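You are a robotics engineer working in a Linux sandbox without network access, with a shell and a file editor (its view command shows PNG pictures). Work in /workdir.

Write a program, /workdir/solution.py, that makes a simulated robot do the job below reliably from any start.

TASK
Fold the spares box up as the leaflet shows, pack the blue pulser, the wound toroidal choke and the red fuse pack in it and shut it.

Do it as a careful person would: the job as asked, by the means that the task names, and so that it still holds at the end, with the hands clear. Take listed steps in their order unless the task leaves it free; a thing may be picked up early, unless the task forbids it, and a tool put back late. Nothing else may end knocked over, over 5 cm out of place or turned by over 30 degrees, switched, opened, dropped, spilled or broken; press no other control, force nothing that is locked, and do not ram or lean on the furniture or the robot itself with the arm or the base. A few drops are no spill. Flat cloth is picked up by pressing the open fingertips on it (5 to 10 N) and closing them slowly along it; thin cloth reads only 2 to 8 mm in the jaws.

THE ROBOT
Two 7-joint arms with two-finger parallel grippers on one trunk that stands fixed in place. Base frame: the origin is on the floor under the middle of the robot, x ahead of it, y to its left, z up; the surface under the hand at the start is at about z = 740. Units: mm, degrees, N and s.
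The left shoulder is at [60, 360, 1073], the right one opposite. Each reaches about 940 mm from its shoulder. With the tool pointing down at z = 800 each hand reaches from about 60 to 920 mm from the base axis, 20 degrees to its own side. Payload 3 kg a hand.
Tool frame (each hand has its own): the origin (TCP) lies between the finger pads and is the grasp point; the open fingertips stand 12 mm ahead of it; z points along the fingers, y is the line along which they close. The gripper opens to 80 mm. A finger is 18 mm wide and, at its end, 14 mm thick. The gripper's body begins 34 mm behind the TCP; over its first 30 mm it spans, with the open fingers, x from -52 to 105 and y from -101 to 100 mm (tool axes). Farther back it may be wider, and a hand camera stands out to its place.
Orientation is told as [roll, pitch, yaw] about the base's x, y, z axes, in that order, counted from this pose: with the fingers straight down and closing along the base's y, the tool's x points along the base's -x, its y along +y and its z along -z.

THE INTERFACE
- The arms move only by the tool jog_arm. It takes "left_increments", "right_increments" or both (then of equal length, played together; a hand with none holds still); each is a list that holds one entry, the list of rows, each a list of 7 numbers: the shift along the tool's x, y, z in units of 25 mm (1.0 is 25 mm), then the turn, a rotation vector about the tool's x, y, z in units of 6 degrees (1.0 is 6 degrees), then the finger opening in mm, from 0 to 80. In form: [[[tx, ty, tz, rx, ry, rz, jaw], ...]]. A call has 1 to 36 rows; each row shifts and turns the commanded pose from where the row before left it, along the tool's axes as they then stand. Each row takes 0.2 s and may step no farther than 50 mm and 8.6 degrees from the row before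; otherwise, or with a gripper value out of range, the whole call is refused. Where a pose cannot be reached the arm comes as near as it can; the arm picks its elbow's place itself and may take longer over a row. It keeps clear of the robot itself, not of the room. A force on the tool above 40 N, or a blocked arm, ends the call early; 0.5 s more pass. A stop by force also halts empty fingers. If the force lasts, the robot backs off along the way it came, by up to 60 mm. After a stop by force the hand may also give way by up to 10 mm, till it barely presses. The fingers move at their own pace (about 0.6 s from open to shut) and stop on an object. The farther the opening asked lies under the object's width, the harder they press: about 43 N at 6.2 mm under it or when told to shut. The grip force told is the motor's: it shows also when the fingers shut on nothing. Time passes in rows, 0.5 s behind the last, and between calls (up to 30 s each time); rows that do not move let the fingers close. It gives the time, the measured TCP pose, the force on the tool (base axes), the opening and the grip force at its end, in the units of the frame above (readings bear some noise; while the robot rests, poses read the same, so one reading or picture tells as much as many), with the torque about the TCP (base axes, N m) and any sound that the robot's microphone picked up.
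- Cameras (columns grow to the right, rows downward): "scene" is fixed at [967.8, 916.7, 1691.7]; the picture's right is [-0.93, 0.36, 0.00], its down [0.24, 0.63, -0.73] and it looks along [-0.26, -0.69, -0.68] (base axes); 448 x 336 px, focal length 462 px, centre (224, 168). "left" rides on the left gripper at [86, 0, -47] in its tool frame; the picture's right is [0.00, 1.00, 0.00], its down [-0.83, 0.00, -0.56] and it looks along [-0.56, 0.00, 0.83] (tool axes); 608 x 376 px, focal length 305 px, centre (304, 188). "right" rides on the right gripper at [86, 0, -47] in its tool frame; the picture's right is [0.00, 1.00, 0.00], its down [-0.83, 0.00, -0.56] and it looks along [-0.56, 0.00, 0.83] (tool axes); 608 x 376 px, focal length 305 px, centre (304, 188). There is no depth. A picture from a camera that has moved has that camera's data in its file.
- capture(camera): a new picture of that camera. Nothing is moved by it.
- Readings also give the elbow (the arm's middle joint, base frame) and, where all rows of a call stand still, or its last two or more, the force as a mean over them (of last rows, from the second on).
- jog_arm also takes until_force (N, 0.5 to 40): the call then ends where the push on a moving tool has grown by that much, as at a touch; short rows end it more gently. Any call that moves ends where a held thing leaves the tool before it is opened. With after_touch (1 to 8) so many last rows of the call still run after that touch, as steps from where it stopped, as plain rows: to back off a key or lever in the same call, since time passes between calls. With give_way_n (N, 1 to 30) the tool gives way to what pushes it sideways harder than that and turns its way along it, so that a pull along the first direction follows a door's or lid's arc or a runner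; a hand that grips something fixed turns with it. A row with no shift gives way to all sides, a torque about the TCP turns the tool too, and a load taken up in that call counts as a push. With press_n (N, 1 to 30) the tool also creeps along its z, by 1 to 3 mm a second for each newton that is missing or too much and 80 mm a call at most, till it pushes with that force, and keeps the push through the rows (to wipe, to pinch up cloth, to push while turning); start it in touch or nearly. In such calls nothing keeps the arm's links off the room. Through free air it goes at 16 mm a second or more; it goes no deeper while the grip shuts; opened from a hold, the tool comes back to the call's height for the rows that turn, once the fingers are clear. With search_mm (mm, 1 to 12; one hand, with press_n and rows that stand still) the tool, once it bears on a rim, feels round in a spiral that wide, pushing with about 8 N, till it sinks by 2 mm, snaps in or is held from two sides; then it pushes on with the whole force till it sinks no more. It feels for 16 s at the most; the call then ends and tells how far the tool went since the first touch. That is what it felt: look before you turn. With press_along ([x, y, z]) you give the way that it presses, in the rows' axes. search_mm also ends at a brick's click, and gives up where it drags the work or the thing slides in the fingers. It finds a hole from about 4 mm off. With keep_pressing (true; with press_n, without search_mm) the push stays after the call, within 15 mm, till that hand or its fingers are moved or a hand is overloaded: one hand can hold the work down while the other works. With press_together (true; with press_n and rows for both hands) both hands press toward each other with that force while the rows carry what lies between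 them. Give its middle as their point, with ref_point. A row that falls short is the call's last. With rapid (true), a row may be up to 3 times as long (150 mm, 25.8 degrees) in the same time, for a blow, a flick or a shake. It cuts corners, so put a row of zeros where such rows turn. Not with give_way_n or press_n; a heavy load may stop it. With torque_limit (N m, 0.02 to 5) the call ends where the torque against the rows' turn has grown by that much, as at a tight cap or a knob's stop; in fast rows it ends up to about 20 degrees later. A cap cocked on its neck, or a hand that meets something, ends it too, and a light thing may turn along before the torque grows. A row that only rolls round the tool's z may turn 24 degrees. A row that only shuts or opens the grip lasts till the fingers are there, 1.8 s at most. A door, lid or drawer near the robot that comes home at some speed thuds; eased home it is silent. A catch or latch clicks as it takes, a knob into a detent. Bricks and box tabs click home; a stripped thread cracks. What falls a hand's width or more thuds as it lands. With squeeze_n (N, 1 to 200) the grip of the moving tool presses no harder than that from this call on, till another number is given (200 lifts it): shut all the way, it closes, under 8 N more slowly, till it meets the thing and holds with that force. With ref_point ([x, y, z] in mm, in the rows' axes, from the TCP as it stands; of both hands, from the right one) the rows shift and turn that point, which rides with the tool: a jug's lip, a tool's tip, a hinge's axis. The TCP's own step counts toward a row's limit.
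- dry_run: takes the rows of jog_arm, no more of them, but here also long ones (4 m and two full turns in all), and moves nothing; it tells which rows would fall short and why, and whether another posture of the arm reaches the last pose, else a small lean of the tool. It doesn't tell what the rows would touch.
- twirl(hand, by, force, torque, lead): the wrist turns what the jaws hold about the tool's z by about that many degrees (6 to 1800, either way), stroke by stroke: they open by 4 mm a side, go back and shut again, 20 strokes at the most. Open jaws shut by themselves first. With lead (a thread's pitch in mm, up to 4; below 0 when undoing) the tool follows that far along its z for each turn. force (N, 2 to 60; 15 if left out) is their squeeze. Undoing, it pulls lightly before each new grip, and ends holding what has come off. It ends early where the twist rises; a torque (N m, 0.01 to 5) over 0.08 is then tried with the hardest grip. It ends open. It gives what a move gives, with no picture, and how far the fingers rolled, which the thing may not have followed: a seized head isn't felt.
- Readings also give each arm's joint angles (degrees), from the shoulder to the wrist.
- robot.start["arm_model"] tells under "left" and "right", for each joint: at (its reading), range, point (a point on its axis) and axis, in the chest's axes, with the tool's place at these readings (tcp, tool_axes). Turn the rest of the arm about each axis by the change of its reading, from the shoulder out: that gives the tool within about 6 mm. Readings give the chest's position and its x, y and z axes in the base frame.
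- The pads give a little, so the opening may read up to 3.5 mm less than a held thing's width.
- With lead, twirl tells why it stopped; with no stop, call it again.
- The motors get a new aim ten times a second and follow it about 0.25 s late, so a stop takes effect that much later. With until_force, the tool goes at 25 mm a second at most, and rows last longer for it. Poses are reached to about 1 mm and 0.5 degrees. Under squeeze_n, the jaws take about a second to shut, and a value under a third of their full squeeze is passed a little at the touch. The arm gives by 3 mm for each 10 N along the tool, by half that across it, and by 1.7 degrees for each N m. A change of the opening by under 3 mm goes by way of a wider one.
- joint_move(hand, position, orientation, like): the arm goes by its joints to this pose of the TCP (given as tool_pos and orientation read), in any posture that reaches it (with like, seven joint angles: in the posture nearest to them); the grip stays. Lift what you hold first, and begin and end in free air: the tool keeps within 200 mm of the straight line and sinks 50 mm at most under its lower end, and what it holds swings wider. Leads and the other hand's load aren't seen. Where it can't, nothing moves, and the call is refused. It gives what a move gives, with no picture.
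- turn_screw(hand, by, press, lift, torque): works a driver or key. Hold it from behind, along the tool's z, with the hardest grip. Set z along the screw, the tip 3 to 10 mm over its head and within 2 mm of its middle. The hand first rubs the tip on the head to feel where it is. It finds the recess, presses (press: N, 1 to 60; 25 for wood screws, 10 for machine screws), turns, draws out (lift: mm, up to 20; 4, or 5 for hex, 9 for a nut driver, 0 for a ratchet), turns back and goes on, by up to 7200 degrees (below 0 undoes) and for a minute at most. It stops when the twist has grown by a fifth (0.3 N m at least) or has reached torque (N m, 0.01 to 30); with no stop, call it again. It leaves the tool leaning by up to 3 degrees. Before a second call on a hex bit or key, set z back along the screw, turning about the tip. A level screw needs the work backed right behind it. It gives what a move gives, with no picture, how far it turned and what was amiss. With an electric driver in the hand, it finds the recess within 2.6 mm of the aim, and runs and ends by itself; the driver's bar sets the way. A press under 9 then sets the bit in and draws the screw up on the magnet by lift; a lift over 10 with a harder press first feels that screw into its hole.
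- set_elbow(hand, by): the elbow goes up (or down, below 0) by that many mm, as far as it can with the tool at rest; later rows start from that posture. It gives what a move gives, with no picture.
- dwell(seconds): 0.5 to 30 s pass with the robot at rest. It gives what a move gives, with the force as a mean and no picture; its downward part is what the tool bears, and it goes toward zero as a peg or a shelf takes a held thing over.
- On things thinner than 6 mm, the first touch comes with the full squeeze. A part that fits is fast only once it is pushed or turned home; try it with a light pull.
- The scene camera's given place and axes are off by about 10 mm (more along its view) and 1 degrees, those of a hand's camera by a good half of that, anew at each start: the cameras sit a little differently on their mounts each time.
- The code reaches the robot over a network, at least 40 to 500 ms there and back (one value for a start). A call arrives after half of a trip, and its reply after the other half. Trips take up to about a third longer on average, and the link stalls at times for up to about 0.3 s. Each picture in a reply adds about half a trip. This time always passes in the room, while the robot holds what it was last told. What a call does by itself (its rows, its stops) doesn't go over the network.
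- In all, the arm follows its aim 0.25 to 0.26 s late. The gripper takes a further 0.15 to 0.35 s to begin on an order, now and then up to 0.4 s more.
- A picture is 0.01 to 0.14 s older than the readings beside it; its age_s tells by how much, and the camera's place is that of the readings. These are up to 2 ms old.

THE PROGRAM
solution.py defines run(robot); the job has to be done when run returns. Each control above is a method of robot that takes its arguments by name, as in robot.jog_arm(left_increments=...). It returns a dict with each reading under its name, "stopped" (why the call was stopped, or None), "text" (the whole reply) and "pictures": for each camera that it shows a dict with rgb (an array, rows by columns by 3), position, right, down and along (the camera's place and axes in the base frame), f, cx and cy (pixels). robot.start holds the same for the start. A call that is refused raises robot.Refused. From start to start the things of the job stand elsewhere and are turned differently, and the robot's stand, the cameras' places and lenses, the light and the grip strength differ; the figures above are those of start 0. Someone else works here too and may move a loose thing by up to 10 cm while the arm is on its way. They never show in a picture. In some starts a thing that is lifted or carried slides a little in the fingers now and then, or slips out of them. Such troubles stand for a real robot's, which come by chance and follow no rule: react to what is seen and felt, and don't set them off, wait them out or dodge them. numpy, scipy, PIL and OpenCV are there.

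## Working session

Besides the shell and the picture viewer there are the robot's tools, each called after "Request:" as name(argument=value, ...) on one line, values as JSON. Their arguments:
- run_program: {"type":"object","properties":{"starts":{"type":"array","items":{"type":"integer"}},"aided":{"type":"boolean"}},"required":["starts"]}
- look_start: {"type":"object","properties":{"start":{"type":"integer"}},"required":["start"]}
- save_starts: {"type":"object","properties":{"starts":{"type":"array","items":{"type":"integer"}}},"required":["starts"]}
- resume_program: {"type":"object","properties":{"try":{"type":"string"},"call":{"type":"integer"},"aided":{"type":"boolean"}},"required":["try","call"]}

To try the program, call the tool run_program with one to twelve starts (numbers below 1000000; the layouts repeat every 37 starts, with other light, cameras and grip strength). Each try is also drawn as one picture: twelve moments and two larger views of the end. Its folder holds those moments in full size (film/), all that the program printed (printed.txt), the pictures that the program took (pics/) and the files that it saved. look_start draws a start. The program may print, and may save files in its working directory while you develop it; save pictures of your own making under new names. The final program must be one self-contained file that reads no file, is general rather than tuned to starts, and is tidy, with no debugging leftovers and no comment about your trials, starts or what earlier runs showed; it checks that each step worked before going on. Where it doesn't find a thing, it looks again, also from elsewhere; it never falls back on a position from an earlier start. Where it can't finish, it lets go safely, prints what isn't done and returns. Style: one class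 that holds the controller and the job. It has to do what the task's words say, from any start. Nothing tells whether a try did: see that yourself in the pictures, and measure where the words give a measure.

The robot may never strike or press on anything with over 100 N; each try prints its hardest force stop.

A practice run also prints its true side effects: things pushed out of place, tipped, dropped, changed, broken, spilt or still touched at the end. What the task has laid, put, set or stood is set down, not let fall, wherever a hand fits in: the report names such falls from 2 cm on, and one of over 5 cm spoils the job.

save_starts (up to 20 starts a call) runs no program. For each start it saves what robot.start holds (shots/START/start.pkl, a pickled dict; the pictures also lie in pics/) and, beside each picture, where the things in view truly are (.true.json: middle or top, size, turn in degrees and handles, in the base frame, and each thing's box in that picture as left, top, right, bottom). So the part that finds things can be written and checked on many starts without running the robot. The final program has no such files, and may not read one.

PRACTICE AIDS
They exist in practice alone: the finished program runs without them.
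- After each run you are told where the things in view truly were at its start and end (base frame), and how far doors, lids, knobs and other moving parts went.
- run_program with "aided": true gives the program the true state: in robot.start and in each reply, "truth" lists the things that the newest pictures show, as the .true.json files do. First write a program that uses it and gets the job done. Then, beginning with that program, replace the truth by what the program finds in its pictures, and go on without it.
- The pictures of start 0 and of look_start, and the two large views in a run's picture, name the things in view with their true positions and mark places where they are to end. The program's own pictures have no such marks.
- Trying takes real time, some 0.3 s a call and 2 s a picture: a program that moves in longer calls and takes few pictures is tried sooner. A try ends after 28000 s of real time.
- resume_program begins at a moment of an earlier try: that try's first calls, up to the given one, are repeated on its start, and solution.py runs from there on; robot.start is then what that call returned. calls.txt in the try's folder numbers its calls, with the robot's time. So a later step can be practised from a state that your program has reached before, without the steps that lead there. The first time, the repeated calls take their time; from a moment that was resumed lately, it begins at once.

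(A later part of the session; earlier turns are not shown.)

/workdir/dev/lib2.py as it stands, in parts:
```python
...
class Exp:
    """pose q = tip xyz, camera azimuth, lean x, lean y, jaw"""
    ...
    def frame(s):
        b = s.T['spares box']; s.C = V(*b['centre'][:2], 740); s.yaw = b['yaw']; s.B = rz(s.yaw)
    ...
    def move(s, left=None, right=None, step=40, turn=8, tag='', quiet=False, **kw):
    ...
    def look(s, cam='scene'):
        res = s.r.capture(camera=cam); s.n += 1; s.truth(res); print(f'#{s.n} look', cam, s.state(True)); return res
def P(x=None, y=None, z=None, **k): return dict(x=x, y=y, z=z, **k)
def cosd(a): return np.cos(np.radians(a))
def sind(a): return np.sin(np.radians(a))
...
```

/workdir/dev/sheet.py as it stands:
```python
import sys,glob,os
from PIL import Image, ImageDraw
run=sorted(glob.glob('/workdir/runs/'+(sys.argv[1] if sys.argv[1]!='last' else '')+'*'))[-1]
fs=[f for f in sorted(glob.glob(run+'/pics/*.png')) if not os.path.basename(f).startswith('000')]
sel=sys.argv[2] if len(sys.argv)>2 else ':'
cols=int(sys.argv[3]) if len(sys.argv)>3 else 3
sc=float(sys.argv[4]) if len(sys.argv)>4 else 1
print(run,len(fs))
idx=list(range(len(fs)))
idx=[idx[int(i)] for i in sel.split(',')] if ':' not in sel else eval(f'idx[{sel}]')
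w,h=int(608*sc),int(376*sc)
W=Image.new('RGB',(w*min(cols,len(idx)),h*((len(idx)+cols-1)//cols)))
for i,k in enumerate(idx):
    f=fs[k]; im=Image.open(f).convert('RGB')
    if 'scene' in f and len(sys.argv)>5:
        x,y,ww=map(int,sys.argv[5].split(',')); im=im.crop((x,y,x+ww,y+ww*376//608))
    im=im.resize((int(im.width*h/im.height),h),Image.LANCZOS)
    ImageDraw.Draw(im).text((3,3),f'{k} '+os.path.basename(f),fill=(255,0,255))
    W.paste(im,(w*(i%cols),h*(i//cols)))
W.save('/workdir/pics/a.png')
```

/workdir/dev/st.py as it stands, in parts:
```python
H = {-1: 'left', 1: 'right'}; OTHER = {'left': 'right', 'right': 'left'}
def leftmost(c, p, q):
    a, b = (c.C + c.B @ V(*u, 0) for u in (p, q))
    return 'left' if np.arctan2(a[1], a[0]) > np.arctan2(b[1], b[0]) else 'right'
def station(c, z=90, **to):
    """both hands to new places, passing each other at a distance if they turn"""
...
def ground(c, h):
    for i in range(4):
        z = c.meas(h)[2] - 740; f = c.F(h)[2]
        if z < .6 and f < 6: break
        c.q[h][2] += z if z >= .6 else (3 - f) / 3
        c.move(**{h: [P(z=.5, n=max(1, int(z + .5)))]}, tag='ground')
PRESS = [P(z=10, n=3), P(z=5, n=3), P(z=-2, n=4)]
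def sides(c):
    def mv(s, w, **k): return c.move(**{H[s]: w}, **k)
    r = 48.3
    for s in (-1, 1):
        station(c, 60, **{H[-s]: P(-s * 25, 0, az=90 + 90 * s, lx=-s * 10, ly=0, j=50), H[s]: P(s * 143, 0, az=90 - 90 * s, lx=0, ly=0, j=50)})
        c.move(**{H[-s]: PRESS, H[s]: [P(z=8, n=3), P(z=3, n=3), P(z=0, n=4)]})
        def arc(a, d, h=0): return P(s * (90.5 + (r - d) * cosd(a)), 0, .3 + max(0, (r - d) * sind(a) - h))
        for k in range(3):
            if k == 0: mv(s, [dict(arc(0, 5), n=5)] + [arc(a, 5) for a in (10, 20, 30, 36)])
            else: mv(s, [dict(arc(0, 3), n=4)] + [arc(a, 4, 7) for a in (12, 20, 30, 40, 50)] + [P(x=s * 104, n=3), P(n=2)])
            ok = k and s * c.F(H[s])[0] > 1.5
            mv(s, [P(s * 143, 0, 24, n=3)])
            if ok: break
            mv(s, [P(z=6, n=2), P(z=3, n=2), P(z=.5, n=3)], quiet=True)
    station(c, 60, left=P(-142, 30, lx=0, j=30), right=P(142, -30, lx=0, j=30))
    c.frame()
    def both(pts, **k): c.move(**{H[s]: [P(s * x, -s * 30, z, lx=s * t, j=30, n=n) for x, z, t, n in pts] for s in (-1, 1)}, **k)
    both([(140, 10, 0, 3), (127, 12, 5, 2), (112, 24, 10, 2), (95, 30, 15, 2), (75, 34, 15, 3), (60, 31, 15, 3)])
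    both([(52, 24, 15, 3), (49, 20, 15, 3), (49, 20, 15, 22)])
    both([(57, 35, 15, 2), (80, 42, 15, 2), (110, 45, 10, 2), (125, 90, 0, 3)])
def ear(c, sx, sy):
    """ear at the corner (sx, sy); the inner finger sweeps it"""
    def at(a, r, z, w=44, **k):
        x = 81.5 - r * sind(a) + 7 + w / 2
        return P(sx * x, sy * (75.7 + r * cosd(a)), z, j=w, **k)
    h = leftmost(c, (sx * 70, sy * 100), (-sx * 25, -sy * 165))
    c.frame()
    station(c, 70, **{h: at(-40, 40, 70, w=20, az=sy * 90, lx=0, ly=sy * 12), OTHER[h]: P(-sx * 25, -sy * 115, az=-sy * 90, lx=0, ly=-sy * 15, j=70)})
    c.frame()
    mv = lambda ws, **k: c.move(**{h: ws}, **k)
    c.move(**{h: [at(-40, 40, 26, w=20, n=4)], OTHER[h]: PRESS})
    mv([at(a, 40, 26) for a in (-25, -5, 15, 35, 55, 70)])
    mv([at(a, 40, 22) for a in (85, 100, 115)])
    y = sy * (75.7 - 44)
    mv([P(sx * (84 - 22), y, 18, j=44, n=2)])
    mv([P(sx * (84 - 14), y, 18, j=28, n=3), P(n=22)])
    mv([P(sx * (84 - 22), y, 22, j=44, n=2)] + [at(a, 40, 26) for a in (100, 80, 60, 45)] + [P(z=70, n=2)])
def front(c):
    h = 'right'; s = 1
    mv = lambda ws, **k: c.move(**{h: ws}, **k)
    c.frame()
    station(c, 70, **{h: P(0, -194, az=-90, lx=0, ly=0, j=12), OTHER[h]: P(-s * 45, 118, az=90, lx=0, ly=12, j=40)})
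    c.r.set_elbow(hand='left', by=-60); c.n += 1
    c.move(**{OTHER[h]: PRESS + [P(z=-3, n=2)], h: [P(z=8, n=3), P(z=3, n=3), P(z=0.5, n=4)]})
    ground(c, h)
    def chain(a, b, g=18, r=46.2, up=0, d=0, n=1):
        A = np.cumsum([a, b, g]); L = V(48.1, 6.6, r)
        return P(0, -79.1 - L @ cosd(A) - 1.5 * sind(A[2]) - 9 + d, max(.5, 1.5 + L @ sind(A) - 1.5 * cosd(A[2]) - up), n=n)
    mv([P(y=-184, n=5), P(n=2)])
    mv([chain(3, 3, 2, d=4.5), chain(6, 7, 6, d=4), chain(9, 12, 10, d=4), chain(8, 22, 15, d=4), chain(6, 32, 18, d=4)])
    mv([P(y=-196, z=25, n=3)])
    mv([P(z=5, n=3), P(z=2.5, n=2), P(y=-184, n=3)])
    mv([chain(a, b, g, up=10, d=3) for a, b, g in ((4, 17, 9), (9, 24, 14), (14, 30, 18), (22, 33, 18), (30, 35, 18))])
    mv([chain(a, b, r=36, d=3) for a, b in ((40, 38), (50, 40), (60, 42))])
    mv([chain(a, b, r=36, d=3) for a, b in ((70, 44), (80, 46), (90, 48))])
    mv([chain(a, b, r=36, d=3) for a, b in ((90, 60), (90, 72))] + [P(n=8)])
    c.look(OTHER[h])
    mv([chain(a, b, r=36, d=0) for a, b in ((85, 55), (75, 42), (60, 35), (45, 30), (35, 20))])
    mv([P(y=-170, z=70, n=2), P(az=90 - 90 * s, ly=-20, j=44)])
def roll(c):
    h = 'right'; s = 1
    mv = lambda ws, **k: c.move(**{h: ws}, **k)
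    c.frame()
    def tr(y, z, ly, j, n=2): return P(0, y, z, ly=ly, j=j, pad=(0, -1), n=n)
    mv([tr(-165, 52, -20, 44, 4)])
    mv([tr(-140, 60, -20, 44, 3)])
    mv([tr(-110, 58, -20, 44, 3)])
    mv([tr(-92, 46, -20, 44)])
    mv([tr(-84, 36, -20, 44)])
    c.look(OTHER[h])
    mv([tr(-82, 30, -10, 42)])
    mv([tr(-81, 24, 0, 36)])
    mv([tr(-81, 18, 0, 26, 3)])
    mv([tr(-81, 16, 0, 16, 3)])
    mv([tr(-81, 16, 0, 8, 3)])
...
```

```bash
cd /workdir && python3 - <<'E'
s=open('dev/st.py').read()
a=s.index("def front(c):")
s=s[:a]+'''def front(c):
    h = 'right'; s = 1
    mv = lambda ws, **k: c.move(**{h: ws}, **k)
    c.frame()
    station(c, 70, **{h: P(0, -199, az=0, lx=0, ly=0, j=0), OTHER[h]: P(-s * 45, 118, az=90, lx=0, ly=20, j=40)})
    c.r.set_elbow(hand='left', by=-60); c.n += 1
    c.move(**{OTHER[h]: PRESS, h: [P(z=8, n=3), P(z=3, n=3), P(z=0.5, n=4)]})
    ground(c, h)
    def pin(y, z, ly=0, j=0, n=1):
        o = j / 2 + 14
        return P(0, y - o * cosd(ly), z + o * sind(ly), ly=ly, j=j, n=n)
    def arc(a, d, up=0, **k): return pin(-127.2 - (52.8 - d) * cosd(a), .5 + (52.8 - d) * sind(a) - up, **k)
    mv([arc(0, 6, n=6), P(n=2), arc(3, 6)])
    mv([arc(a, 6) for a in (10, 20, 30, 40)])
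    mv([arc(a, 5) for a in (50, 60)])
    mv([arc(60, -8, n=2), P(y=-200, n=3)])
    mv([pin(-182, 15, -12, n=3), pin(-172, 15, -12, n=2)])
    mv([pin(-162, 22, -12, n=2), pin(-148, 29, -12, n=2), pin(-129, 32, -12, n=3)])
    def ell(a, **k): return pin(-79.1 - 49.6 * cosd(a) + 31 * sind(a), 1.5 + 49.6 * sind(a) + 31 * cosd(a), **k)
    mv([ell(a, ly=-15, j=10) for a in (10, 20, 30)])
    mv([ell(a, ly=-20, j=25) for a in (40, 50, 60)])
    mv([ell(a, ly=-20, j=25) for a in (70, 80)])
    c.look(OTHER[h])
    def tr(y, z, ly, j, n=2): return P(0, y, z, ly=ly, j=j, pad=(0, -1), n=n)
    mv([tr(-82, 42, -20, 30)])
    mv([tr(-81, 34, -15, 30)])
    mv([tr(-81, 28, -5, 30)])
    c.look(OTHER[h])
    mv([tr(-81, 22, 0, 24, 3)])
    mv([tr(-81, 20, 0, 16, 3)])
    mv([tr(-81, 20, 0, 8, 3)])
    c.look(OTHER[h])
    mv([tr(-81, 16, 0, 8, 3)])
    mv([P(j=20, n=4)])
    mv([P(y=-85, z=70, ly=-12, n=3)])
    c.look(OTHER[h])
'''
s=s.replace("""        if z < .6 and f < 6: break
        c.q[h][2] += z if z >= .6 else (3 - f) / 3
        c.move(**{h: [P(z=.5, n=max(1, int(z + .5)))]}, tag='ground')""","""        if z < .7 and f < 7: break
        c.q[h][2] += z - .3 if z >= .7 else -min(1.5, f / 10)
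        c.move(**{h: [P(z=.5, n=max(1, int(z * 1.5)))]}, tag='ground')""")
open('dev/st.py','w').write(s)
E
cat > dev/e13.py <<'E'
def run(robot):
    c = Exp(robot); front(c)
E
cat dev/lib2.py dev/st.py dev/e13.py > solution.py
```

```text
(no output)
```

Request:
resume_program(try="021_start4", call=53, aided=true)

```text
start 4: the program ran to its end; ended at 205 s after 28 calls; force stops 1, the hardest at 40 N; side effects: kitbox back is still touched; picture: runs/028_start4/film.png
truly, at the start (base frame, mm): spares box middle [505.0, -14.0, 741.0], turned -90.0 degrees; blue pulser middle [556.0, -195.0, 750.0], turned -71.0 degrees; spares box inside top [507.0, -14.0, 743.0], turned -90.0 degrees; wound toroidal choke middle [652.0, -195.0, 750.0], turned 15.0 degrees; red fuse pack middle [365.0, -227.0, 750.0], turned -136.0 degrees; leaflet middle [515.0, -393.0, 873.0], turned 176.0 degrees; spares box left side middle [506.0, 92.0, 741.0], turned to 0.0 degrees (shut 90.0, open 0.0); spares box front wall middle [402.0, -13.0, 741.0], turned to -0.0 degrees (shut 90.0, open 0.0); spares box left front ear middle [401.0, 92.0, 741.0], turned to -0.0 degrees (shut 90.0, open 0.0); spares box wall top middle [375.0, -13.0, 741.0], turned to -0.0 degrees (shut 90.0, open 0.0); spares box back wall middle [609.0, -15.0, 741.0], turned to -0.0 degrees (shut 90.0, open 0.0); spares box left back ear middle [609.0, 91.0, 741.0], turned to 0.0 degrees (shut 90.0, open 0.0); spares box inner wall middle [348.0, -13.0, 741.0], turned to 0.0 degrees (shut 90.0, open 0.0); spares box right side middle [505.0, -120.0, 741.0], turned to 0.0 degrees (shut 90.0, open 0.0); spares box right front ear middle [400.0, -119.0, 741.0], turned to -0.0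 degrees (shut 90.0, open 0.0); spares box right back ear middle [607.0, -120.0, 741.0], turned to 0.0 degrees (shut 90.0, open 0.0)
truly, at the end (base frame, mm): spares box middle [555.0, -12.0, 742.0], turned -92.0 degrees; blue pulser middle [556.0, -195.0, 750.0], turned -71.0 degrees; spares box inside top [557.0, -12.0, 743.0], turned -92.0 degrees; wound toroidal choke middle [652.0, -195.0, 750.0], turned 15.0 degrees; red fuse pack middle [365.0, -227.0, 750.0], turned -136.0 degrees; spares box left back ear middle [633.0, 43.0, 769.0], turned to 89.6 degrees (shut 90.0, open 0.0); spares box back wall middle [658.0, -15.0, 741.0], turned to -0.1 degrees (shut 90.0, open 0.0); spares box inner wall middle [429.0, -8.0, 773.0], turned to 7.0 degrees (shut 90.0, open 0.0); spares box left front ear middle [484.0, 46.0, 769.0], turned to 95.1 degrees (shut 90.0, open 0.0); spares box front wall middle [452.0, -9.0, 742.0], turned to 1.3 degrees (shut 90.0, open 0.0); spares box wall top middle [428.0, -8.0, 746.0], turned to 84.6 degrees (shut 90.0, open 0.0); spares box right front ear middle [481.0, -66.0, 769.0], turned to 96.4 degrees (shut 90.0, open 0.0); spares box lid middle [756.0, -18.0, 742.0], turned to 0.3 degrees (shut 90.0, open 0.0); spares box left lid wing middle [762.0, 77.0, 742.0], turned to 0.2 degrees (shut 90.0, open 0.0); spares box right back ear middle [629.0, -72.0, 769.0], turned to 89.3 degrees (shut 90.0, open 0.0); spares box left side middle [557.0, 73.0, 765.0], turned to 83.0 degrees (shut 90.0, open 0.0)
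truly, parts that move: spares box left side turns from 90 (shut) to 0 (open) degrees: 0 at the start, 0 to 83 on the way, 83 at the end; spares box front wall turns from 90 (shut) to 0 (open) degrees: -0 at the start, -0.1 to 13.7 on the way, 1.3 at the end; spares box left front ear turns from 90 (shut) to 0 (open) degrees: -0 at the start, -0 to 95.3 on the way, 95.1 at the end; spares box wall top turns from 90 (shut) to 0 (open) degrees: -0 at the start, -0 to 146.6 on the way, 84.6 at the end; spares box back wall turns from 90 (shut) to 0 (open) degrees: -0 at the start, -0.1 to 5.2 on the way, -0.1 at the end; spares box left back ear turns from 90 (shut) to 0 (open) degrees: 0 at the start, 0 to 89.8 on the way, 89.6 at the end; spares box inner wall turns from 90 (shut) to 0 (open) degrees: 0 at the start, 0 to 19.8 on the way, 7 at the end; spares box right side turns from 90 (shut) to 0 (open) degrees: 0 at the start, 0 to 82.3 on the way, 82.3 at the end
```

```bash
cd /workdir && dev/L; python3 dev/sheet.py last : 2 1
```

```text
#4 t173 L[-43.6 118.9 5.9] F[-1 -4 17] w40 R[-1.5 -200.3 3.3] F[1 1 0] w0 | box=[1 1 2]-92t0 LS=83 LF=95 RF=97 LB=90 RB=90 WT=1 IW=1
#5 ground t174 R[-1.3 -200.9 0.3] F[0 0 3] w0 | 
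#6 t176 R[-0.6 -198.9 0.5] F[0 -4 0] w7 | // stopped in row 4 (right hand): t
#7 t178 R[0.7 -190. 1.6] F[0 -7 0] w0 | box=[1 3 2]-92t0 FW=1
#8 t180 R[-0.3 -180.3 30.7] F[2 -9 2] w0 | box=[1 4 2]-92t0 FW=7 WT=13 IW=12
#9 t181 R[-0. -165.9 43.4] F[-2 -5 3] w0 | FW=2 WT=37 IW=20
#10 t183 R[0.9 -197.6 52.8] F[0 1 0] w0 | RB=89 FW=0 WT=15 IW=6 LID=1
#11 t185 R[-1.1 -185.9 12.] F[1 -2 1] w0 | WT=14
#12 t187 R[-0.6 -142.9 30.9] F[1 -4 5] w0 | box=[0 12 1]-92t0 RF=96 WT=54 IW=20 LID=0
#13 t188 R[-0.4 -124.6 48.1] F[-1 -2 1] w9 | box=[0 12 4]-92t1 FW=14 WT=75 IW=17 BW=1
#14 t189 R[-0.4 -101.9 50.9] F[-1 -3 1] w24 | box=[0 12 9]-92t5 FW=12 WT=113 IW=14 BW=5
#15 t190 R[0.8 -81. 47.2] F[-1 -1 1] w25 | box=[0 12 2]-92t0 FW=3 WT=108 IW=13 BW=0
#16 look left box=[0 12 2]-92t0 LS=83 LF=95 RF=96 LB=90 RB=89 FW=3 WT=108 IW=13
#17 t192 R[1.2 -67.5 46.4] F[0 -3 0] w30 | RS=82 FW=7 WT=118
#18 t193 R[0.5 -66. 38.5] F[1 0 2] w30 | FW=1 WT=127 IW=14
#19 t194 R[0.3 -65.3 29.3] F[0 -1 3] w30 | FW=0 WT=134 IW=13
#20 look left box=[0 12 2]-92t0 LS=83 RS=82 LF=95 RF=96 LB=90 RB=89 WT=134 IW=13
#21 t196 R[-0.1 -68.2 22.1] F[0 0 2] w24 | WT=141
#22 t197 R[0.4 -72. 20.5] F[-1 0 3] w16 | WT=144
#23 t198 R[0.9 -73. 21.7] F[-1 3 5] w10 | box=[0 11 1]-92t0 IW=12
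#24 look left box=[0 11 1]-92t0 LS=83 RS=82 LF=95 RF=96 LB=90 RB=89 WT=144 IW=12
#25 t200 R[0.8 -72.4 19.5] F[1 5 6] w10 | WT=147
#26 t203 R[0.9 -72.9 20.8] F[1 0 2] w20 | box=[0 11 2]-92t0 WT=143
#27 t204 R[-0.8 -84.1 70.2] F[1 0 -1] w20 | FW=1 WT=85 IW=7
#28 look left box=[0 11 2]-92t0 LS=83 RS=82 LF=95 RF=96 LB=90 RB=89 FW=1 WT=85 IW=7
/workdir/runs/028_start4 4
```

```bash
cd /workdir && python3 - <<'E'
s=open('dev/st.py').read()
a=s.index("    mv([pin(-182, 15"); b=s.index("    c.look(OTHER[h])\n    def tr")
s=s[:a]+'''    mv([pin(-185, 8, n=3), pin(-185, 3, n=2), pin(-178, 3, n=2)])
    mv([arc(a, 2, 14) for a in (22, 32, 42, 52, 62, 72)] + [pin(-130, 34, n=2)])
    mv([pin(-129, 14, -5, n=3)])
    def ell(a, r, **k): return pin(-79.1 - 47 * cosd(a) + r * sind(a), 1.5 + 47 * sind(a) + r * cosd(a), **k)
    mv([ell(a, 14, ly=-10, j=10) for a in (3, 10, 20, 30)])
    mv([ell(a, 15, ly=-20, j=30) for a in (40, 50, 60)])
    mv([ell(a, r, ly=-20, j=30) for a, r in ((68, 22), (74, 30), (78, 38))])
'''+s[b:]
s=s.replace("if z < .7 and f < 7: break","if z < 1.4 and f < 7: break").replace("z - .3 if z >= .7","z - 1.2 if z >= 1.4")
open('dev/st.py','w').write(s)
E
cat dev/lib2.py dev/st.py dev/e13.py > solution.py
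```

```text
(no output)
```

Request:
resume_program(try="021_start4", call=53, aided=true)

```text
start 4: the program ran to its end; ended at 207 s after 29 calls; force stops 1, the hardest at 44 N; side effects: kitbox back is still touched; picture: runs/029_start4/film.png
truly, at the start (base frame, mm): spares box middle [505.0, -14.0, 741.0], turned -90.0 degrees; blue pulser middle [556.0, -195.0, 750.0], turned -71.0 degrees; spares box inside top [507.0, -14.0, 743.0], turned -90.0 degrees; wound toroidal choke middle [652.0, -195.0, 750.0], turned 15.0 degrees; red fuse pack middle [365.0, -227.0, 750.0], turned -136.0 degrees; leaflet middle [515.0, -393.0, 873.0], turned 176.0 degrees; spares box left side middle [506.0, 92.0, 741.0], turned to 0.0 degrees (shut 90.0, open 0.0); spares box front wall middle [402.0, -13.0, 741.0], turned to -0.0 degrees (shut 90.0, open 0.0); spares box left front ear middle [401.0, 92.0, 741.0], turned to -0.0 degrees (shut 90.0, open 0.0); spares box wall top middle [375.0, -13.0, 741.0], turned to -0.0 degrees (shut 90.0, open 0.0); spares box back wall middle [609.0, -15.0, 741.0], turned to -0.0 degrees (shut 90.0, open 0.0); spares box left back ear middle [609.0, 91.0, 741.0], turned to 0.0 degrees (shut 90.0, open 0.0); spares box inner wall middle [348.0, -13.0, 741.0], turned to 0.0 degrees (shut 90.0, open 0.0); spares box right side middle [505.0, -120.0, 741.0], turned to 0.0 degrees (shut 90.0, open 0.0); spares box right front ear middle [400.0, -119.0, 741.0], turned to -0.0 degrees (shut 90.0, open 0.0); spares box right back ear middle [607.0, -120.0, 741.0], turned to 0.0 degrees (shut 90.0, open 0.0)
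truly, at the end (base frame, mm): spares box middle [564.0, -14.0, 741.0], turned -92.0 degrees; blue pulser middle [556.0, -195.0, 750.0], turned -71.0 degrees; spares box inside top [566.0, -14.0, 743.0], turned -92.0 degrees; wound toroidal choke middle [652.0, -195.0, 750.0], turned 15.0 degrees; red fuse pack middle [365.0, -227.0, 750.0], turned -136.0 degrees; spares box left back ear middle [642.0, 41.0, 769.0], turned to 89.6 degrees (shut 90.0, open 0.0); spares box back wall middle [668.0, -17.0, 741.0], turned to -0.0 degrees (shut 90.0, open 0.0); spares box inner wall middle [435.0, -10.0, 773.0], turned to 81.8 degrees (shut 90.0, open 0.0); spares box wall top middle [434.0, -10.0, 749.0], turned to 10.6 degrees (shut 90.0, open 0.0); spares box front wall middle [461.0, -11.0, 745.0], turned to 7.2 degrees (shut 90.0, open 0.0); spares box left front ear middle [493.0, 44.0, 769.0], turned to 95.1 degrees (shut 90.0, open 0.0); spares box right front ear middle [490.0, -68.0, 769.0], turned to 96.4 degrees (shut 90.0, open 0.0); spares box lid middle [766.0, -20.0, 742.0], turned to 0.1 degrees (shut 90.0, open 0.0); spares box right back ear middle [639.0, -74.0, 769.0], turned to 89.2 degrees (shut 90.0, open 0.0); spares box left lid wing middle [772.0, 75.0, 742.0], turned to 0.3 degrees (shut 90.0, open 0.0); spares box left side middle [567.0, 70.0, 765.0], turned to 83.0 degrees (shut 90.0, open 0.0)
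truly, parts that move: spares box left side turns from 90 (shut) to 0 (open) degrees: 0 at the start, 0 to 83 on the way, 83 at the end; spares box front wall turns from 90 (shut) to 0 (open) degrees: -0 at the start, -3 to 16.5 on the way, 7.2 at the end; spares box left front ear turns from 90 (shut) to 0 (open) degrees: -0 at the start, -0 to 95.3 on the way, 95.1 at the end; spares box wall top turns from 90 (shut) to 0 (open) degrees: -0 at the start, -0 to 26.6 on the way, 10.6 at the end; spares box back wall turns from 90 (shut) to 0 (open) degrees: -0 at the start, -0.1 to 2.4 on the way, -0 at the end; spares box left back ear turns from 90 (shut) to 0 (open) degrees: 0 at the start, 0 to 89.8 on the way, 89.6 at the end; spares box inner wall turns from 90 (shut) to 0 (open) degrees: 0 at the start, 0 to 144.2 on the way, 81.8 at the end; spares box right side turns from 90 (shut) to 0 (open) degrees: 0 at the start, 0 to 0 on the way, 0 at the end
```

```bash
cd /workdir && dev/L; python3 dev/sheet.py last : 2 1
```

```text
#4 t173 L[-43.7 118.5 5.9] F[-3 -6 17] w40 R[-1.7 -200.1 3.6] F[-1 0 -1] w0 | box=[1 1 2]-92t0 LS=83 LF=95 RF=97 LB=90 RB=90 WT=1 IW=1
#5 ground t174 R[-1.2 -201. 0.3] F[0 0 2] w0 | 
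#6 t177 R[-1. -190.8 1.9] F[1 -4 0] w0 | box=[1 2 2]-92t0 FW=1
#7 t178 R[-1.2 -182.1 30.8] F[2 -7 1] w0 | box=[1 3 2]-92t0 FW=10 WT=10 IW=9
#8 t180 R[-1.5 -171.1 42.4] F[1 -7 3] w0 | box=[1 4 2]-92t0 FW=6 WT=27 IW=17
#9 t181 R[-1.7 -203.2 53.] F[0 0 0] w0 | RB=89 FW=0 WT=9 IW=4 LID=1
#10 t183 R[-1.3 -194.7 2.6] F[0 0 0] w0 | 
#11 t186 R[-1.7 -147.4 33.9] F[1 -2 4] w0 | box=[1 6 2]-92t0 WT=25 IW=58 LID=0
#12 t187 R[-2.7 -142.9 29.2] F[0 -1 -1] w0 | box=[0 21 2]-92t0 RF=96 FW=2 WT=12 IW=55 // stopped in row 3 (right hand): t
#13 t189 R[-0.2 -146.1 23.1] F[6 -16 29] w0 | box=[1 21 2]-92t1 FW=-3 WT=2 IW=64 BW=1
#14 t190 R[0.8 -132.7 33.6] F[0 -2 1] w10 | box=[1 21 1]-92t0 FW=5 WT=18 IW=67 BW=0
#15 t192 R[0.8 -119. 39.3] F[0 -4 1] w29 | box=[1 21 5]-92t2 FW=14 WT=25 IW=88 BW=2
#16 t193 R[0.9 -80.8 45.] F[0 -3 1] w30 | box=[1 21 1]-92t0 FW=10 WT=20 IW=94 BW=0
#17 look left box=[1 21 1]-92t0 LS=83 LF=95 RF=96 LB=90 RB=89 FW=10 WT=20 IW=94
#18 t195 R[0.3 -69.7 47.] F[1 -4 1] w30 | FW=16 WT=22 IW=103
#19 t196 R[0.1 -67.5 37.8] F[0 -2 2] w30 | FW=11 IW=115
#20 t197 R[0.2 -67.4 28.2] F[0 -2 2] w30 | FW=5 WT=21 IW=125
#21 look left box=[1 21 1]-92t0 LS=83 LF=95 RF=96 LB=90 RB=89 FW=5 WT=21 IW=125
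#22 t199 R[0.2 -69.9 21.8] F[-1 -1 3] w24 | FW=0 IW=132
#23 t200 R[1.6 -72.1 19.8] F[-1 -2 3] w16 | FW=2 WT=20 IW=137
#24 t201 R[1.8 -74.8 20.5] F[1 4 3] w9 | FW=0 WT=17 IW=139
#25 look left box=[1 21 1]-92t0 LS=83 LF=95 RF=96 LB=90 RB=89 WT=17 IW=139
#26 t203 R[1.3 -73.9 17.5] F[1 4 4] w9 | box=[1 20 1]-92t0 WT=16 IW=144
#27 t206 R[1.2 -74.8 18.9] F[0 0 2] w20 | WT=15 IW=139
#28 t207 R[0.7 -86.4 69.7] F[0 1 1] w20 | FW=7 WT=11 IW=82
#29 look left box=[1 20 1]-92t0 LS=83 LF=95 RF=96 LB=90 RB=89 FW=7 WT=11 IW=82
/workdir/runs/029_start4 4
```

```bash
cd /workdir && python3 - <<'E'
s=open('dev/st.py').read()
a=s.index("def front(c):")
s=s[:a]+'''def front(c):
    h = 'right'; s = 1
    mv = lambda ws, **k: c.move(**{h: ws}, **k)
    c.frame()
    station(c, 70, **{h: P(0, -194, az=-90, lx=0, ly=0, j=12), OTHER[h]: P(-s * 45, 118, az=90, lx=0, ly=20, j=40)})
    c.r.set_elbow(hand='left', by=-60); c.n += 1
    c.move(**{OTHER[h]: PRESS, h: [P(z=8, n=3), P(z=3, n=3), P(z=0.5, n=4)]})
    ground(c, h)
    def arc(a, d, up=0, **k): return P(0, -136.2 - (52 - d) * cosd(a), .5 + max(0, (52 - d) * sind(a) - up), **k)
    mv([arc(0, 6, n=6), P(n=2), arc(3, 6)])
    mv([arc(a, 6) for a in (10, 20, 30, 40, 50, 60)])
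    mv([arc(60, -8, n=2), P(y=-196, n=3)])
    mv([P(z=8, n=3), P(z=2.5, n=2), P(y=-186, n=2)])
    mv([arc(a, 4, 8) for a in (15, 25, 35, 45, 55, 65, 75)])
    mv([P(0, -130, 36, n=2), P(0, -115, 30, n=2), P(0, -108, 21, n=2), P(n=8)])
    mv([P(0, -120, 40, n=2), P(0, -150, 60, n=2), P(0, -135, 75, n=2), P(az=0, j=50)])
def carry(c):
    h = 'right'; s = 1
    mv = lambda ws, **k: c.move(**{h: ws}, **k)
    c.frame()
    mv([P(0, -133, 22, n=4), P(y=-131, j=0, n=5)])
    def at(a): return P(0, -79.1 - 50 * cosd(a) + 20 * sind(a / 9), 22 + 49 * sind(a), ly=a / 9)
    mv([at(a) for a in (10, 20, 30, 40)])
    mv([at(a) for a in (50, 60, 70, 80, 88)] + [P(n=10)])
    mv([P(y=-105, j=70, ly=0, n=4), P(y=-115, z=105, ly=-10, n=2), P(y=-175, ly=-20, j=30, n=3)])
def roll(c):
    h = 'right'; s = 1
    mv = lambda ws, **k: c.move(**{h: ws}, **k)
    def pin(y, z, ly=-20, j=30, n=2):
        o = j / 2 + 14
        return P(0, y - o * cosd(ly), z + o * sind(ly), ly=ly, j=j, n=n)
    mv([pin(-145, 60, n=3), pin(-111, 62, n=3)])
    mv([pin(-90, 69), pin(-62, 68, n=3)])
    mv([pin(-45, 58), pin(-40, 50)])
    c.look(OTHER[h])
    def tr(y, z, ly, j, n=2): return P(0, y, z, ly=ly, j=j, pad=(0, -1), n=n)
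    mv([tr(-81, 30, -12, 30)])
    mv([tr(-81, 25, -5, 30)])
    c.look(OTHER[h])
    mv([tr(-81, 22, 0, 24, 3)])
    mv([tr(-81, 20, 0, 16, 3)])
    mv([tr(-81, 20, 0, 8, 3)])
    c.look(OTHER[h])
    mv([tr(-81, 16, 0, 8, 3)])
    mv([P(j=20, n=4)])
    mv([P(y=-85, z=70, ly=-12, n=3)])
    c.look(OTHER[h])
'''
open('dev/st.py','w').write(s)
E
cat > dev/e13.py <<'E'
def run(robot):
    c = Exp(robot); front(c); carry(c); roll(c)
E
cat dev/lib2.py dev/st.py dev/e13.py > solution.py
```

```text
(no output)
```

Request:
resume_program(try="021_start4", call=53, aided=true)

```text
start 4: the program ran to its end; ended at 212 s after 24 calls; force stops 3, the hardest at 48 N; side effects: kitbox inner is still touched; kitbox back is still touched; picture: runs/030_start4/film.png
truly, at the start (base frame, mm): spares box middle [505.0, -14.0, 741.0], turned -90.0 degrees; blue pulser middle [556.0, -195.0, 750.0], turned -71.0 degrees; spares box inside top [507.0, -14.0, 743.0], turned -90.0 degrees; wound toroidal choke middle [652.0, -195.0, 750.0], turned 15.0 degrees; red fuse pack middle [365.0, -227.0, 750.0], turned -136.0 degrees; leaflet middle [515.0, -393.0, 873.0], turned 176.0 degrees; spares box left side middle [506.0, 92.0, 741.0], turned to 0.0 degrees (shut 90.0, open 0.0); spares box front wall middle [402.0, -13.0, 741.0], turned to -0.0 degrees (shut 90.0, open 0.0); spares box left front ear middle [401.0, 92.0, 741.0], turned to -0.0 degrees (shut 90.0, open 0.0); spares box wall top middle [375.0, -13.0, 741.0], turned to -0.0 degrees (shut 90.0, open 0.0); spares box back wall middle [609.0, -15.0, 741.0], turned to -0.0 degrees (shut 90.0, open 0.0); spares box left back ear middle [609.0, 91.0, 741.0], turned to 0.0 degrees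 (shut 90.0, open 0.0); spares box inner wall middle [348.0, -13.0, 741.0], turned to 0.0 degrees (shut 90.0, open 0.0); spares box right side middle [505.0, -120.0, 741.0], turned to 0.0 degrees (shut 90.0, open 0.0); spares box right front ear middle [400.0, -119.0, 741.0], turned to -0.0 degrees (shut 90.0, open 0.0); spares box right back ear middle [607.0, -120.0, 741.0], turned to 0.0 degrees (shut 90.0, open 0.0)
truly, at the end (base frame, mm): spares box middle [556.0, -10.0, 741.0], turned -93.0 degrees; blue pulser middle [556.0, -195.0, 750.0], turned -71.0 degrees; wound toroidal choke middle [652.0, -195.0, 750.0], turned 15.0 degrees; red fuse pack middle [365.0, -227.0, 750.0], turned -136.0 degrees; spares box wall top middle [473.0, -7.0, 789.0], turned to 94.4 degrees (shut 90.0, open 0.0); spares box inner wall middle [500.0, -8.0, 787.0], turned to 9.7 degrees (shut 90.0, open 0.0); spares box front wall middle [473.0, -7.0, 765.0], turned to 81.0 degrees (shut 90.0, open 0.0); spares box left back ear middle [634.0, 40.0, 765.0], turned to 89.7 degrees (shut 90.0, open 0.0); spares box back wall middle [659.0, -15.0, 741.0], turned to -0.0 degrees (shut 90.0, open 0.0); spares box right front ear middle [483.0, -60.0, 765.0], turned to 100.0 degrees (shut 90.0, open 0.0); spares box lid middle [757.0, -19.0, 741.0], turned to 0.0 degrees (shut 90.0, open 0.0); spares box left lid wing middle [764.0, 76.0, 742.0], turned to 0.2 degrees (shut 90.0, open 0.0); spares box right back ear middle [629.0, -68.0, 765.0], turned to 89.3 degrees (shut 90.0, open 0.0); spares box left side middle [559.0, 71.0, 766.0], turned to 90.7 degrees (shut 90.0, open 0.0); spares box right side middle [552.0, -91.0, 766.0], turned to 90.9 degrees (shut 90.0, open 0.0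); spares box right lid wing middle [756.0, -115.0, 742.0], turned to 0.2 degrees (shut 90.0, open 0.0)
truly, parts that move: spares box left side turns from 90 (shut) to 0 (open) degrees: 0 at the start, 0 to 91.6 on the way, 90.7 at the end; spares box front wall turns from 90 (shut) to 0 (open) degrees: -0 at the start, -0.1 to 86.3 on the way, 81 at the end; spares box left front ear turns from 90 (shut) to 0 (open) degrees: -0 at the start, -0 to 103.8 on the way, 98.1 at the end; spares box wall top turns from 90 (shut) to 0 (open) degrees: -0 at the start, -0 to 129 on the way, 94.4 at the end; spares box back wall turns from 90 (shut) to 0 (open) degrees: -0 at the start, -0.1 to 7 on the way, -0 at the end; spares box left back ear turns from 90 (shut) to 0 (open) degrees: 0 at the start, 0 to 89.8 on the way, 89.7 at the end; spares box inner wall turns from 90 (shut) to 0 (open) degrees: 0 at the start, -7.3 to 22.2 on the way, 9.7 at the end; spares box right side turns from 90 (shut) to 0 (open) degrees: 0 at the start, 0 to 91.6 on the way, 90.9 at the end
```

```bash
cd /workdir && dev/L; python3 dev/sheet.py last : 2 1
```

```text
#4 t169 L[-43.9 118.5 5.6] F[-3 -4 19] w40 R[-1.4 -194.7 3.1] F[1 1 0] w12 | box=[1 1 2]-92t0 LS=83 LF=95 RF=97 LB=90 RB=90 WT=1 IW=1
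#5 ground t170 R[-1.5 -195.9 0.7] F[0 0 0] w12 | 
#6 t173 R[-0.9 -185.8 2.4] F[1 -8 0] w12 | box=[1 3 2]-92t0 FW=1
#7 t175 R[-1.6 -162.4 41.3] F[2 -6 4] w12 | box=[1 4 2]-92t0 FW=0 WT=37 IW=22
#8 t176 R[-1.1 -197.2 52.2] F[0 0 0] w12 | RB=89 WT=15 IW=7 LID=1
#9 t178 R[-1.6 -188.7 2.7] F[0 1 -1] w12 | 
#10 t181 R[-1.5 -151.4 40.3] F[0 -4 3] w12 | WT=51 IW=22
#11 t184 R[-0.5 -108. 22.] F[-1 -1 3] w12 | WT=129 IW=18
#12 t188 R[-1.4 -136.1 76.2] F[-1 0 0] w50 | box=[1 3 2]-92t0 FW=1 WT=69 IW=8
#13 t192 R[-1.5 -129.9 24.1] F[1 4 0] w2 | box=[0 -1 2]-92t0 WT=74 IW=14
#14 t194 R[-1.6 -121.6 54.9] F[3 -9 1] w2 | box=[0 0 11]-92t7 FW=9 WT=78 IW=2 BW=7
#15 t197 R[-1. -81.2 71.5] F[2 -4 1] w2 | box=[0 1 3]-92t1 FW=79 WT=28 IW=-7 BW=1
#16 t200 R[0.1 -174.7 104.8] F[0 0 0] w30 | box=[0 1 2]-92t0 FW=41 WT=50 IW=0 BW=0
#17 t202 R[-1.2 -138.9 51.6] F[0 0 0] w30 | WT=59
#18 t204 R[-0.5 -90.5 59.6] F[1 -2 0] w30 | box=[0 1 2]-92t1 FW=67 WT=79 IW=2
#19 t205 R[0.1 -67.9 43.4] F[0 0 3] w30 | box=[0 1 2]-92t0 RS=92 LF=104 RF=106 FW=86 WT=94 IW=7
#20 look left box=[0 1 2]-92t0 LS=83 RS=92 LF=104 RF=106 LB=90 RB=89 FW=86 WT=94 IW=7 LID=1
#21 t206 R[-0.4 -67.6 44.2] F[7 -8 25] w30 | box=[0 1 1]-92t0 LS=92 IW=8
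#22 t208 R[-1.1 -66.3 45.8] F[0 0 6] w30 | box=[-1 5 1]-92t0 LS=91 LF=100 RF=102 FW=83 WT=95 LID=0 // stopped in row 2 (right hand): t
#23 t210 R[-2.7 -64.5 45.4] F[-3 -1 7] w30 | box=[-2 7 1]-92t0 LF=99 RF=101 FW=82 WT=94 IW=9 // stopped in row 6 (right hand): t
#24 t212 R[-3.6 -63.8 46.5] F[0 0 10] w30 | box=[-3 9 1]-93t0 LF=98 RF=100 FW=81 IW=10 // stopped in row 6 (right hand): t
/workdir/runs/030_start4 1
```

View /workdir/pics/a.png

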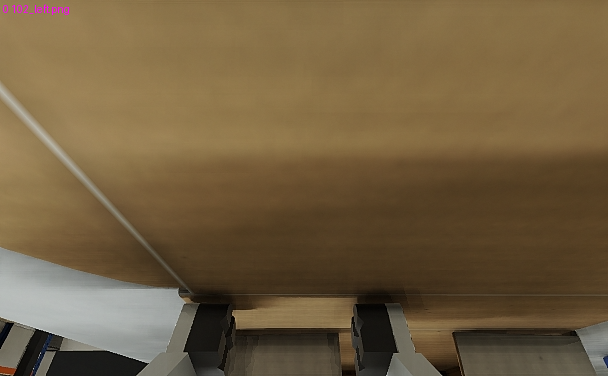

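```bash
cd /workdir && python3 - <<'E'
s=open('dev/st.py').read()
a=s.index("def ear(c"); b=s.index("def front(c):")
s=s[:a]+'''def ear(c, sx, sy):
    w = 32
    def at(a, z, **k):
        o = 1.5 + 7 * abs(cosd(a)) + 9 * abs(sind(a))
        return P(sx * (81.5 - 40 * sind(a) + o * cosd(a) - 7 - w / 2), sy * (75.7 + 40 * cosd(a) + o * sind(a)), z, j=w, **k)
    h = leftmost(c, (sx * 70, sy * 100), (-sx * 25, -sy * 165))
    c.frame()
    station(c, 70, **{h: at(-32, 70, az=sy * 90, lx=0, ly=sy * 12), OTHER[h]: P(-sx * 25, -sy * 115, az=-sy * 90, lx=0, ly=-sy * 15, j=70)})
    c.frame()
    mv = lambda ws, **k: c.move(**{h: ws}, **k)
    c.move(**{h: [at(-32, 11, n=6)], OTHER[h]: PRESS})
    mv([at(a, 11) for a in (-15, 0, 15, 30, 45)])
    mv([at(a, z) for a, z in ((60, 14), (75, 18), (90, 20))])
    top = 132 if sy < 0 else 156
    mv([at(a, 20) for a in np.linspace(102, top, 5)] + [P(n=20)])
    mv([at(a, 24) for a in np.linspace(top - 15, 45, 5)] + [P(z=70, n=2)])
'''+s[b:]
s=s.replace("[dict(arc(0, 5), n=5)] + [arc(a, 5) for a in (10, 20, 30, 36)]","[dict(arc(0, 6), n=6), P(n=2)] + [arc(a, 6) for a in (3, 10, 20, 30, 38)]")
s=s.replace("        def arc(a, d, h=0): return P(s *","        ground(c, H[s])\n        def arc(a, d, h=0): return P(s *").replace("P(z=3, n=2), P(z=.5, n=3)], quiet","P(z=2.5, n=2)], quiet")
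s=s.replace("for a in (12, 20, 30, 40, 50)] + [P(x=s * 104, n=3), P(n=2)]","for a in (12, 20, 30, 40, 50, 60, 70)] + [P(n=2)]").replace("[dict(arc(0, 3), n=4)] + ","[P(x=s * 137, n=2)] + ")
open('dev/st.py','w').write(s)
E
cat > dev/e11.py <<'E'
def run(robot):
    c = Exp(robot, (505.3, -14.2), -90.4)
    sides(c)
    for sx, sy in ((-1, -1), (1, -1), (-1, 1), (1, 1)): ear(c, sx, sy)
    front(c); carry(c); roll(c)
E
cat dev/lib2.py dev/st.py dev/e11.py > solution.py
```

```text
(no output)
```

Request:
run_program(starts=[4], aided=true)

```text
start 4: the program ran to its end; ended at 198 s after 80 calls; force stops 1, the hardest at 48 N; side effects: kitbox back is still touched; picture: runs/031_start4/film.png
truly, at the start (base frame, mm): spares box middle [505.0, -14.0, 741.0], turned -90.0 degrees; blue pulser middle [556.0, -195.0, 750.0], turned -71.0 degrees; spares box inside top [507.0, -14.0, 743.0], turned -90.0 degrees; wound toroidal choke middle [652.0, -195.0, 750.0], turned 15.0 degrees; red fuse pack middle [365.0, -227.0, 750.0], turned -136.0 degrees; leaflet middle [515.0, -393.0, 873.0], turned 176.0 degrees; spares box left side middle [506.0, 92.0, 741.0], turned to 0.0 degrees (shut 90.0, open 0.0); spares box front wall middle [402.0, -13.0, 741.0], turned to -0.0 degrees (shut 90.0, open 0.0); spares box left front ear middle [401.0, 92.0, 741.0], turned to -0.0 degrees (shut 90.0, open 0.0); spares box wall top middle [375.0, -13.0, 741.0], turned to -0.0 degrees (shut 90.0, open 0.0); spares box back wall middle [609.0, -15.0, 741.0], turned to -0.0 degrees (shut 90.0, open 0.0); spares box left back ear middle [609.0, 91.0, 741.0], turned to 0.0 degrees (shut 90.0, open 0.0); spares box inner wall middle [348.0, -13.0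, 741.0], turned to 0.0 degrees (shut 90.0, open 0.0); spares box right side middle [505.0, -120.0, 741.0], turned to 0.0 degrees (shut 90.0, open 0.0); spares box right front ear middle [400.0, -119.0, 741.0], turned to -0.0 degrees (shut 90.0, open 0.0); spares box right back ear middle [607.0, -120.0, 741.0], turned to 0.0 degrees (shut 90.0, open 0.0)
truly, at the end (base frame, mm): spares box middle [510.0, -11.0, 742.0], turned -94.0 degrees; blue pulser middle [556.0, -195.0, 750.0], turned -71.0 degrees; spares box inside top [512.0, -11.0, 743.0], turned -94.0 degrees; wound toroidal choke middle [652.0, -195.0, 750.0], turned 15.0 degrees; red fuse pack middle [365.0, -227.0, 750.0], turned -136.0 degrees; spares box inner wall middle [422.0, -5.0, 796.0], turned to 40.8 degrees (shut 90.0, open 0.0); spares box wall top middle [400.0, -4.0, 781.0], turned to 60.4 degrees (shut 90.0, open 0.0); spares box left back ear middle [590.0, 41.0, 767.0], turned to 87.1 degrees (shut 90.0, open 0.0); spares box back wall middle [613.0, -17.0, 741.0], turned to -0.2 degrees (shut 90.0, open 0.0); spares box front wall middle [415.0, -5.0, 760.0], turned to 48.4 degrees (shut 90.0, open 0.0); spares box right front ear middle [428.0, -60.0, 768.0], turned to 83.1 degrees (shut 90.0, open 0.0); spares box lid middle [711.0, -23.0, 743.0], turned to 1.1 degrees (shut 90.0, open 0.0); spares box left lid wing middle [720.0, 72.0, 743.0], turned to 0.4 degrees (shut 90.0, open 0.0); spares box right back ear middle [583.0, -72.0, 768.0], turned to 88.0 degrees (shut 90.0, open 0.0); spares box left side middle [515.0, 72.0, 766.0], turned to 85.8 degrees (shut 90.0, open 0.0); spares box right side middle [505.0, -94.0, 766.0], turned to 85.5 degrees (shut 90.0, open 0.0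)
truly, parts that move: spares box left side turns from 90 (shut) to 0 (open) degrees: 0 at the start, 0 to 149.1 on the way, 85.8 at the end; spares box front wall turns from 90 (shut) to 0 (open) degrees: -0 at the start, -0.1 to 93.6 on the way, 48.4 at the end; spares box left front ear turns from 90 (shut) to 0 (open) degrees: -0 at the start, -29.9 to 129.7 on the way, 83.4 at the end; spares box wall top turns from 90 (shut) to 0 (open) degrees: -0 at the start, -0 to 118 on the way, 60.4 at the end; spares box back wall turns from 90 (shut) to 0 (open) degrees: -0 at the start, -0.6 to 5.2 on the way, -0.2 at the end; spares box left back ear turns from 90 (shut) to 0 (open) degrees: 0 at the start, -30.4 to 152.1 on the way, 87.1 at the end; spares box inner wall turns from 90 (shut) to 0 (open) degrees: 0 at the start, -9.6 to 73.6 on the way, 40.8 at the end; spares box right side turns from 90 (shut) to 0 (open) degrees: 0 at the start, 0 to 148.7 on the way, 85.5 at the end
```

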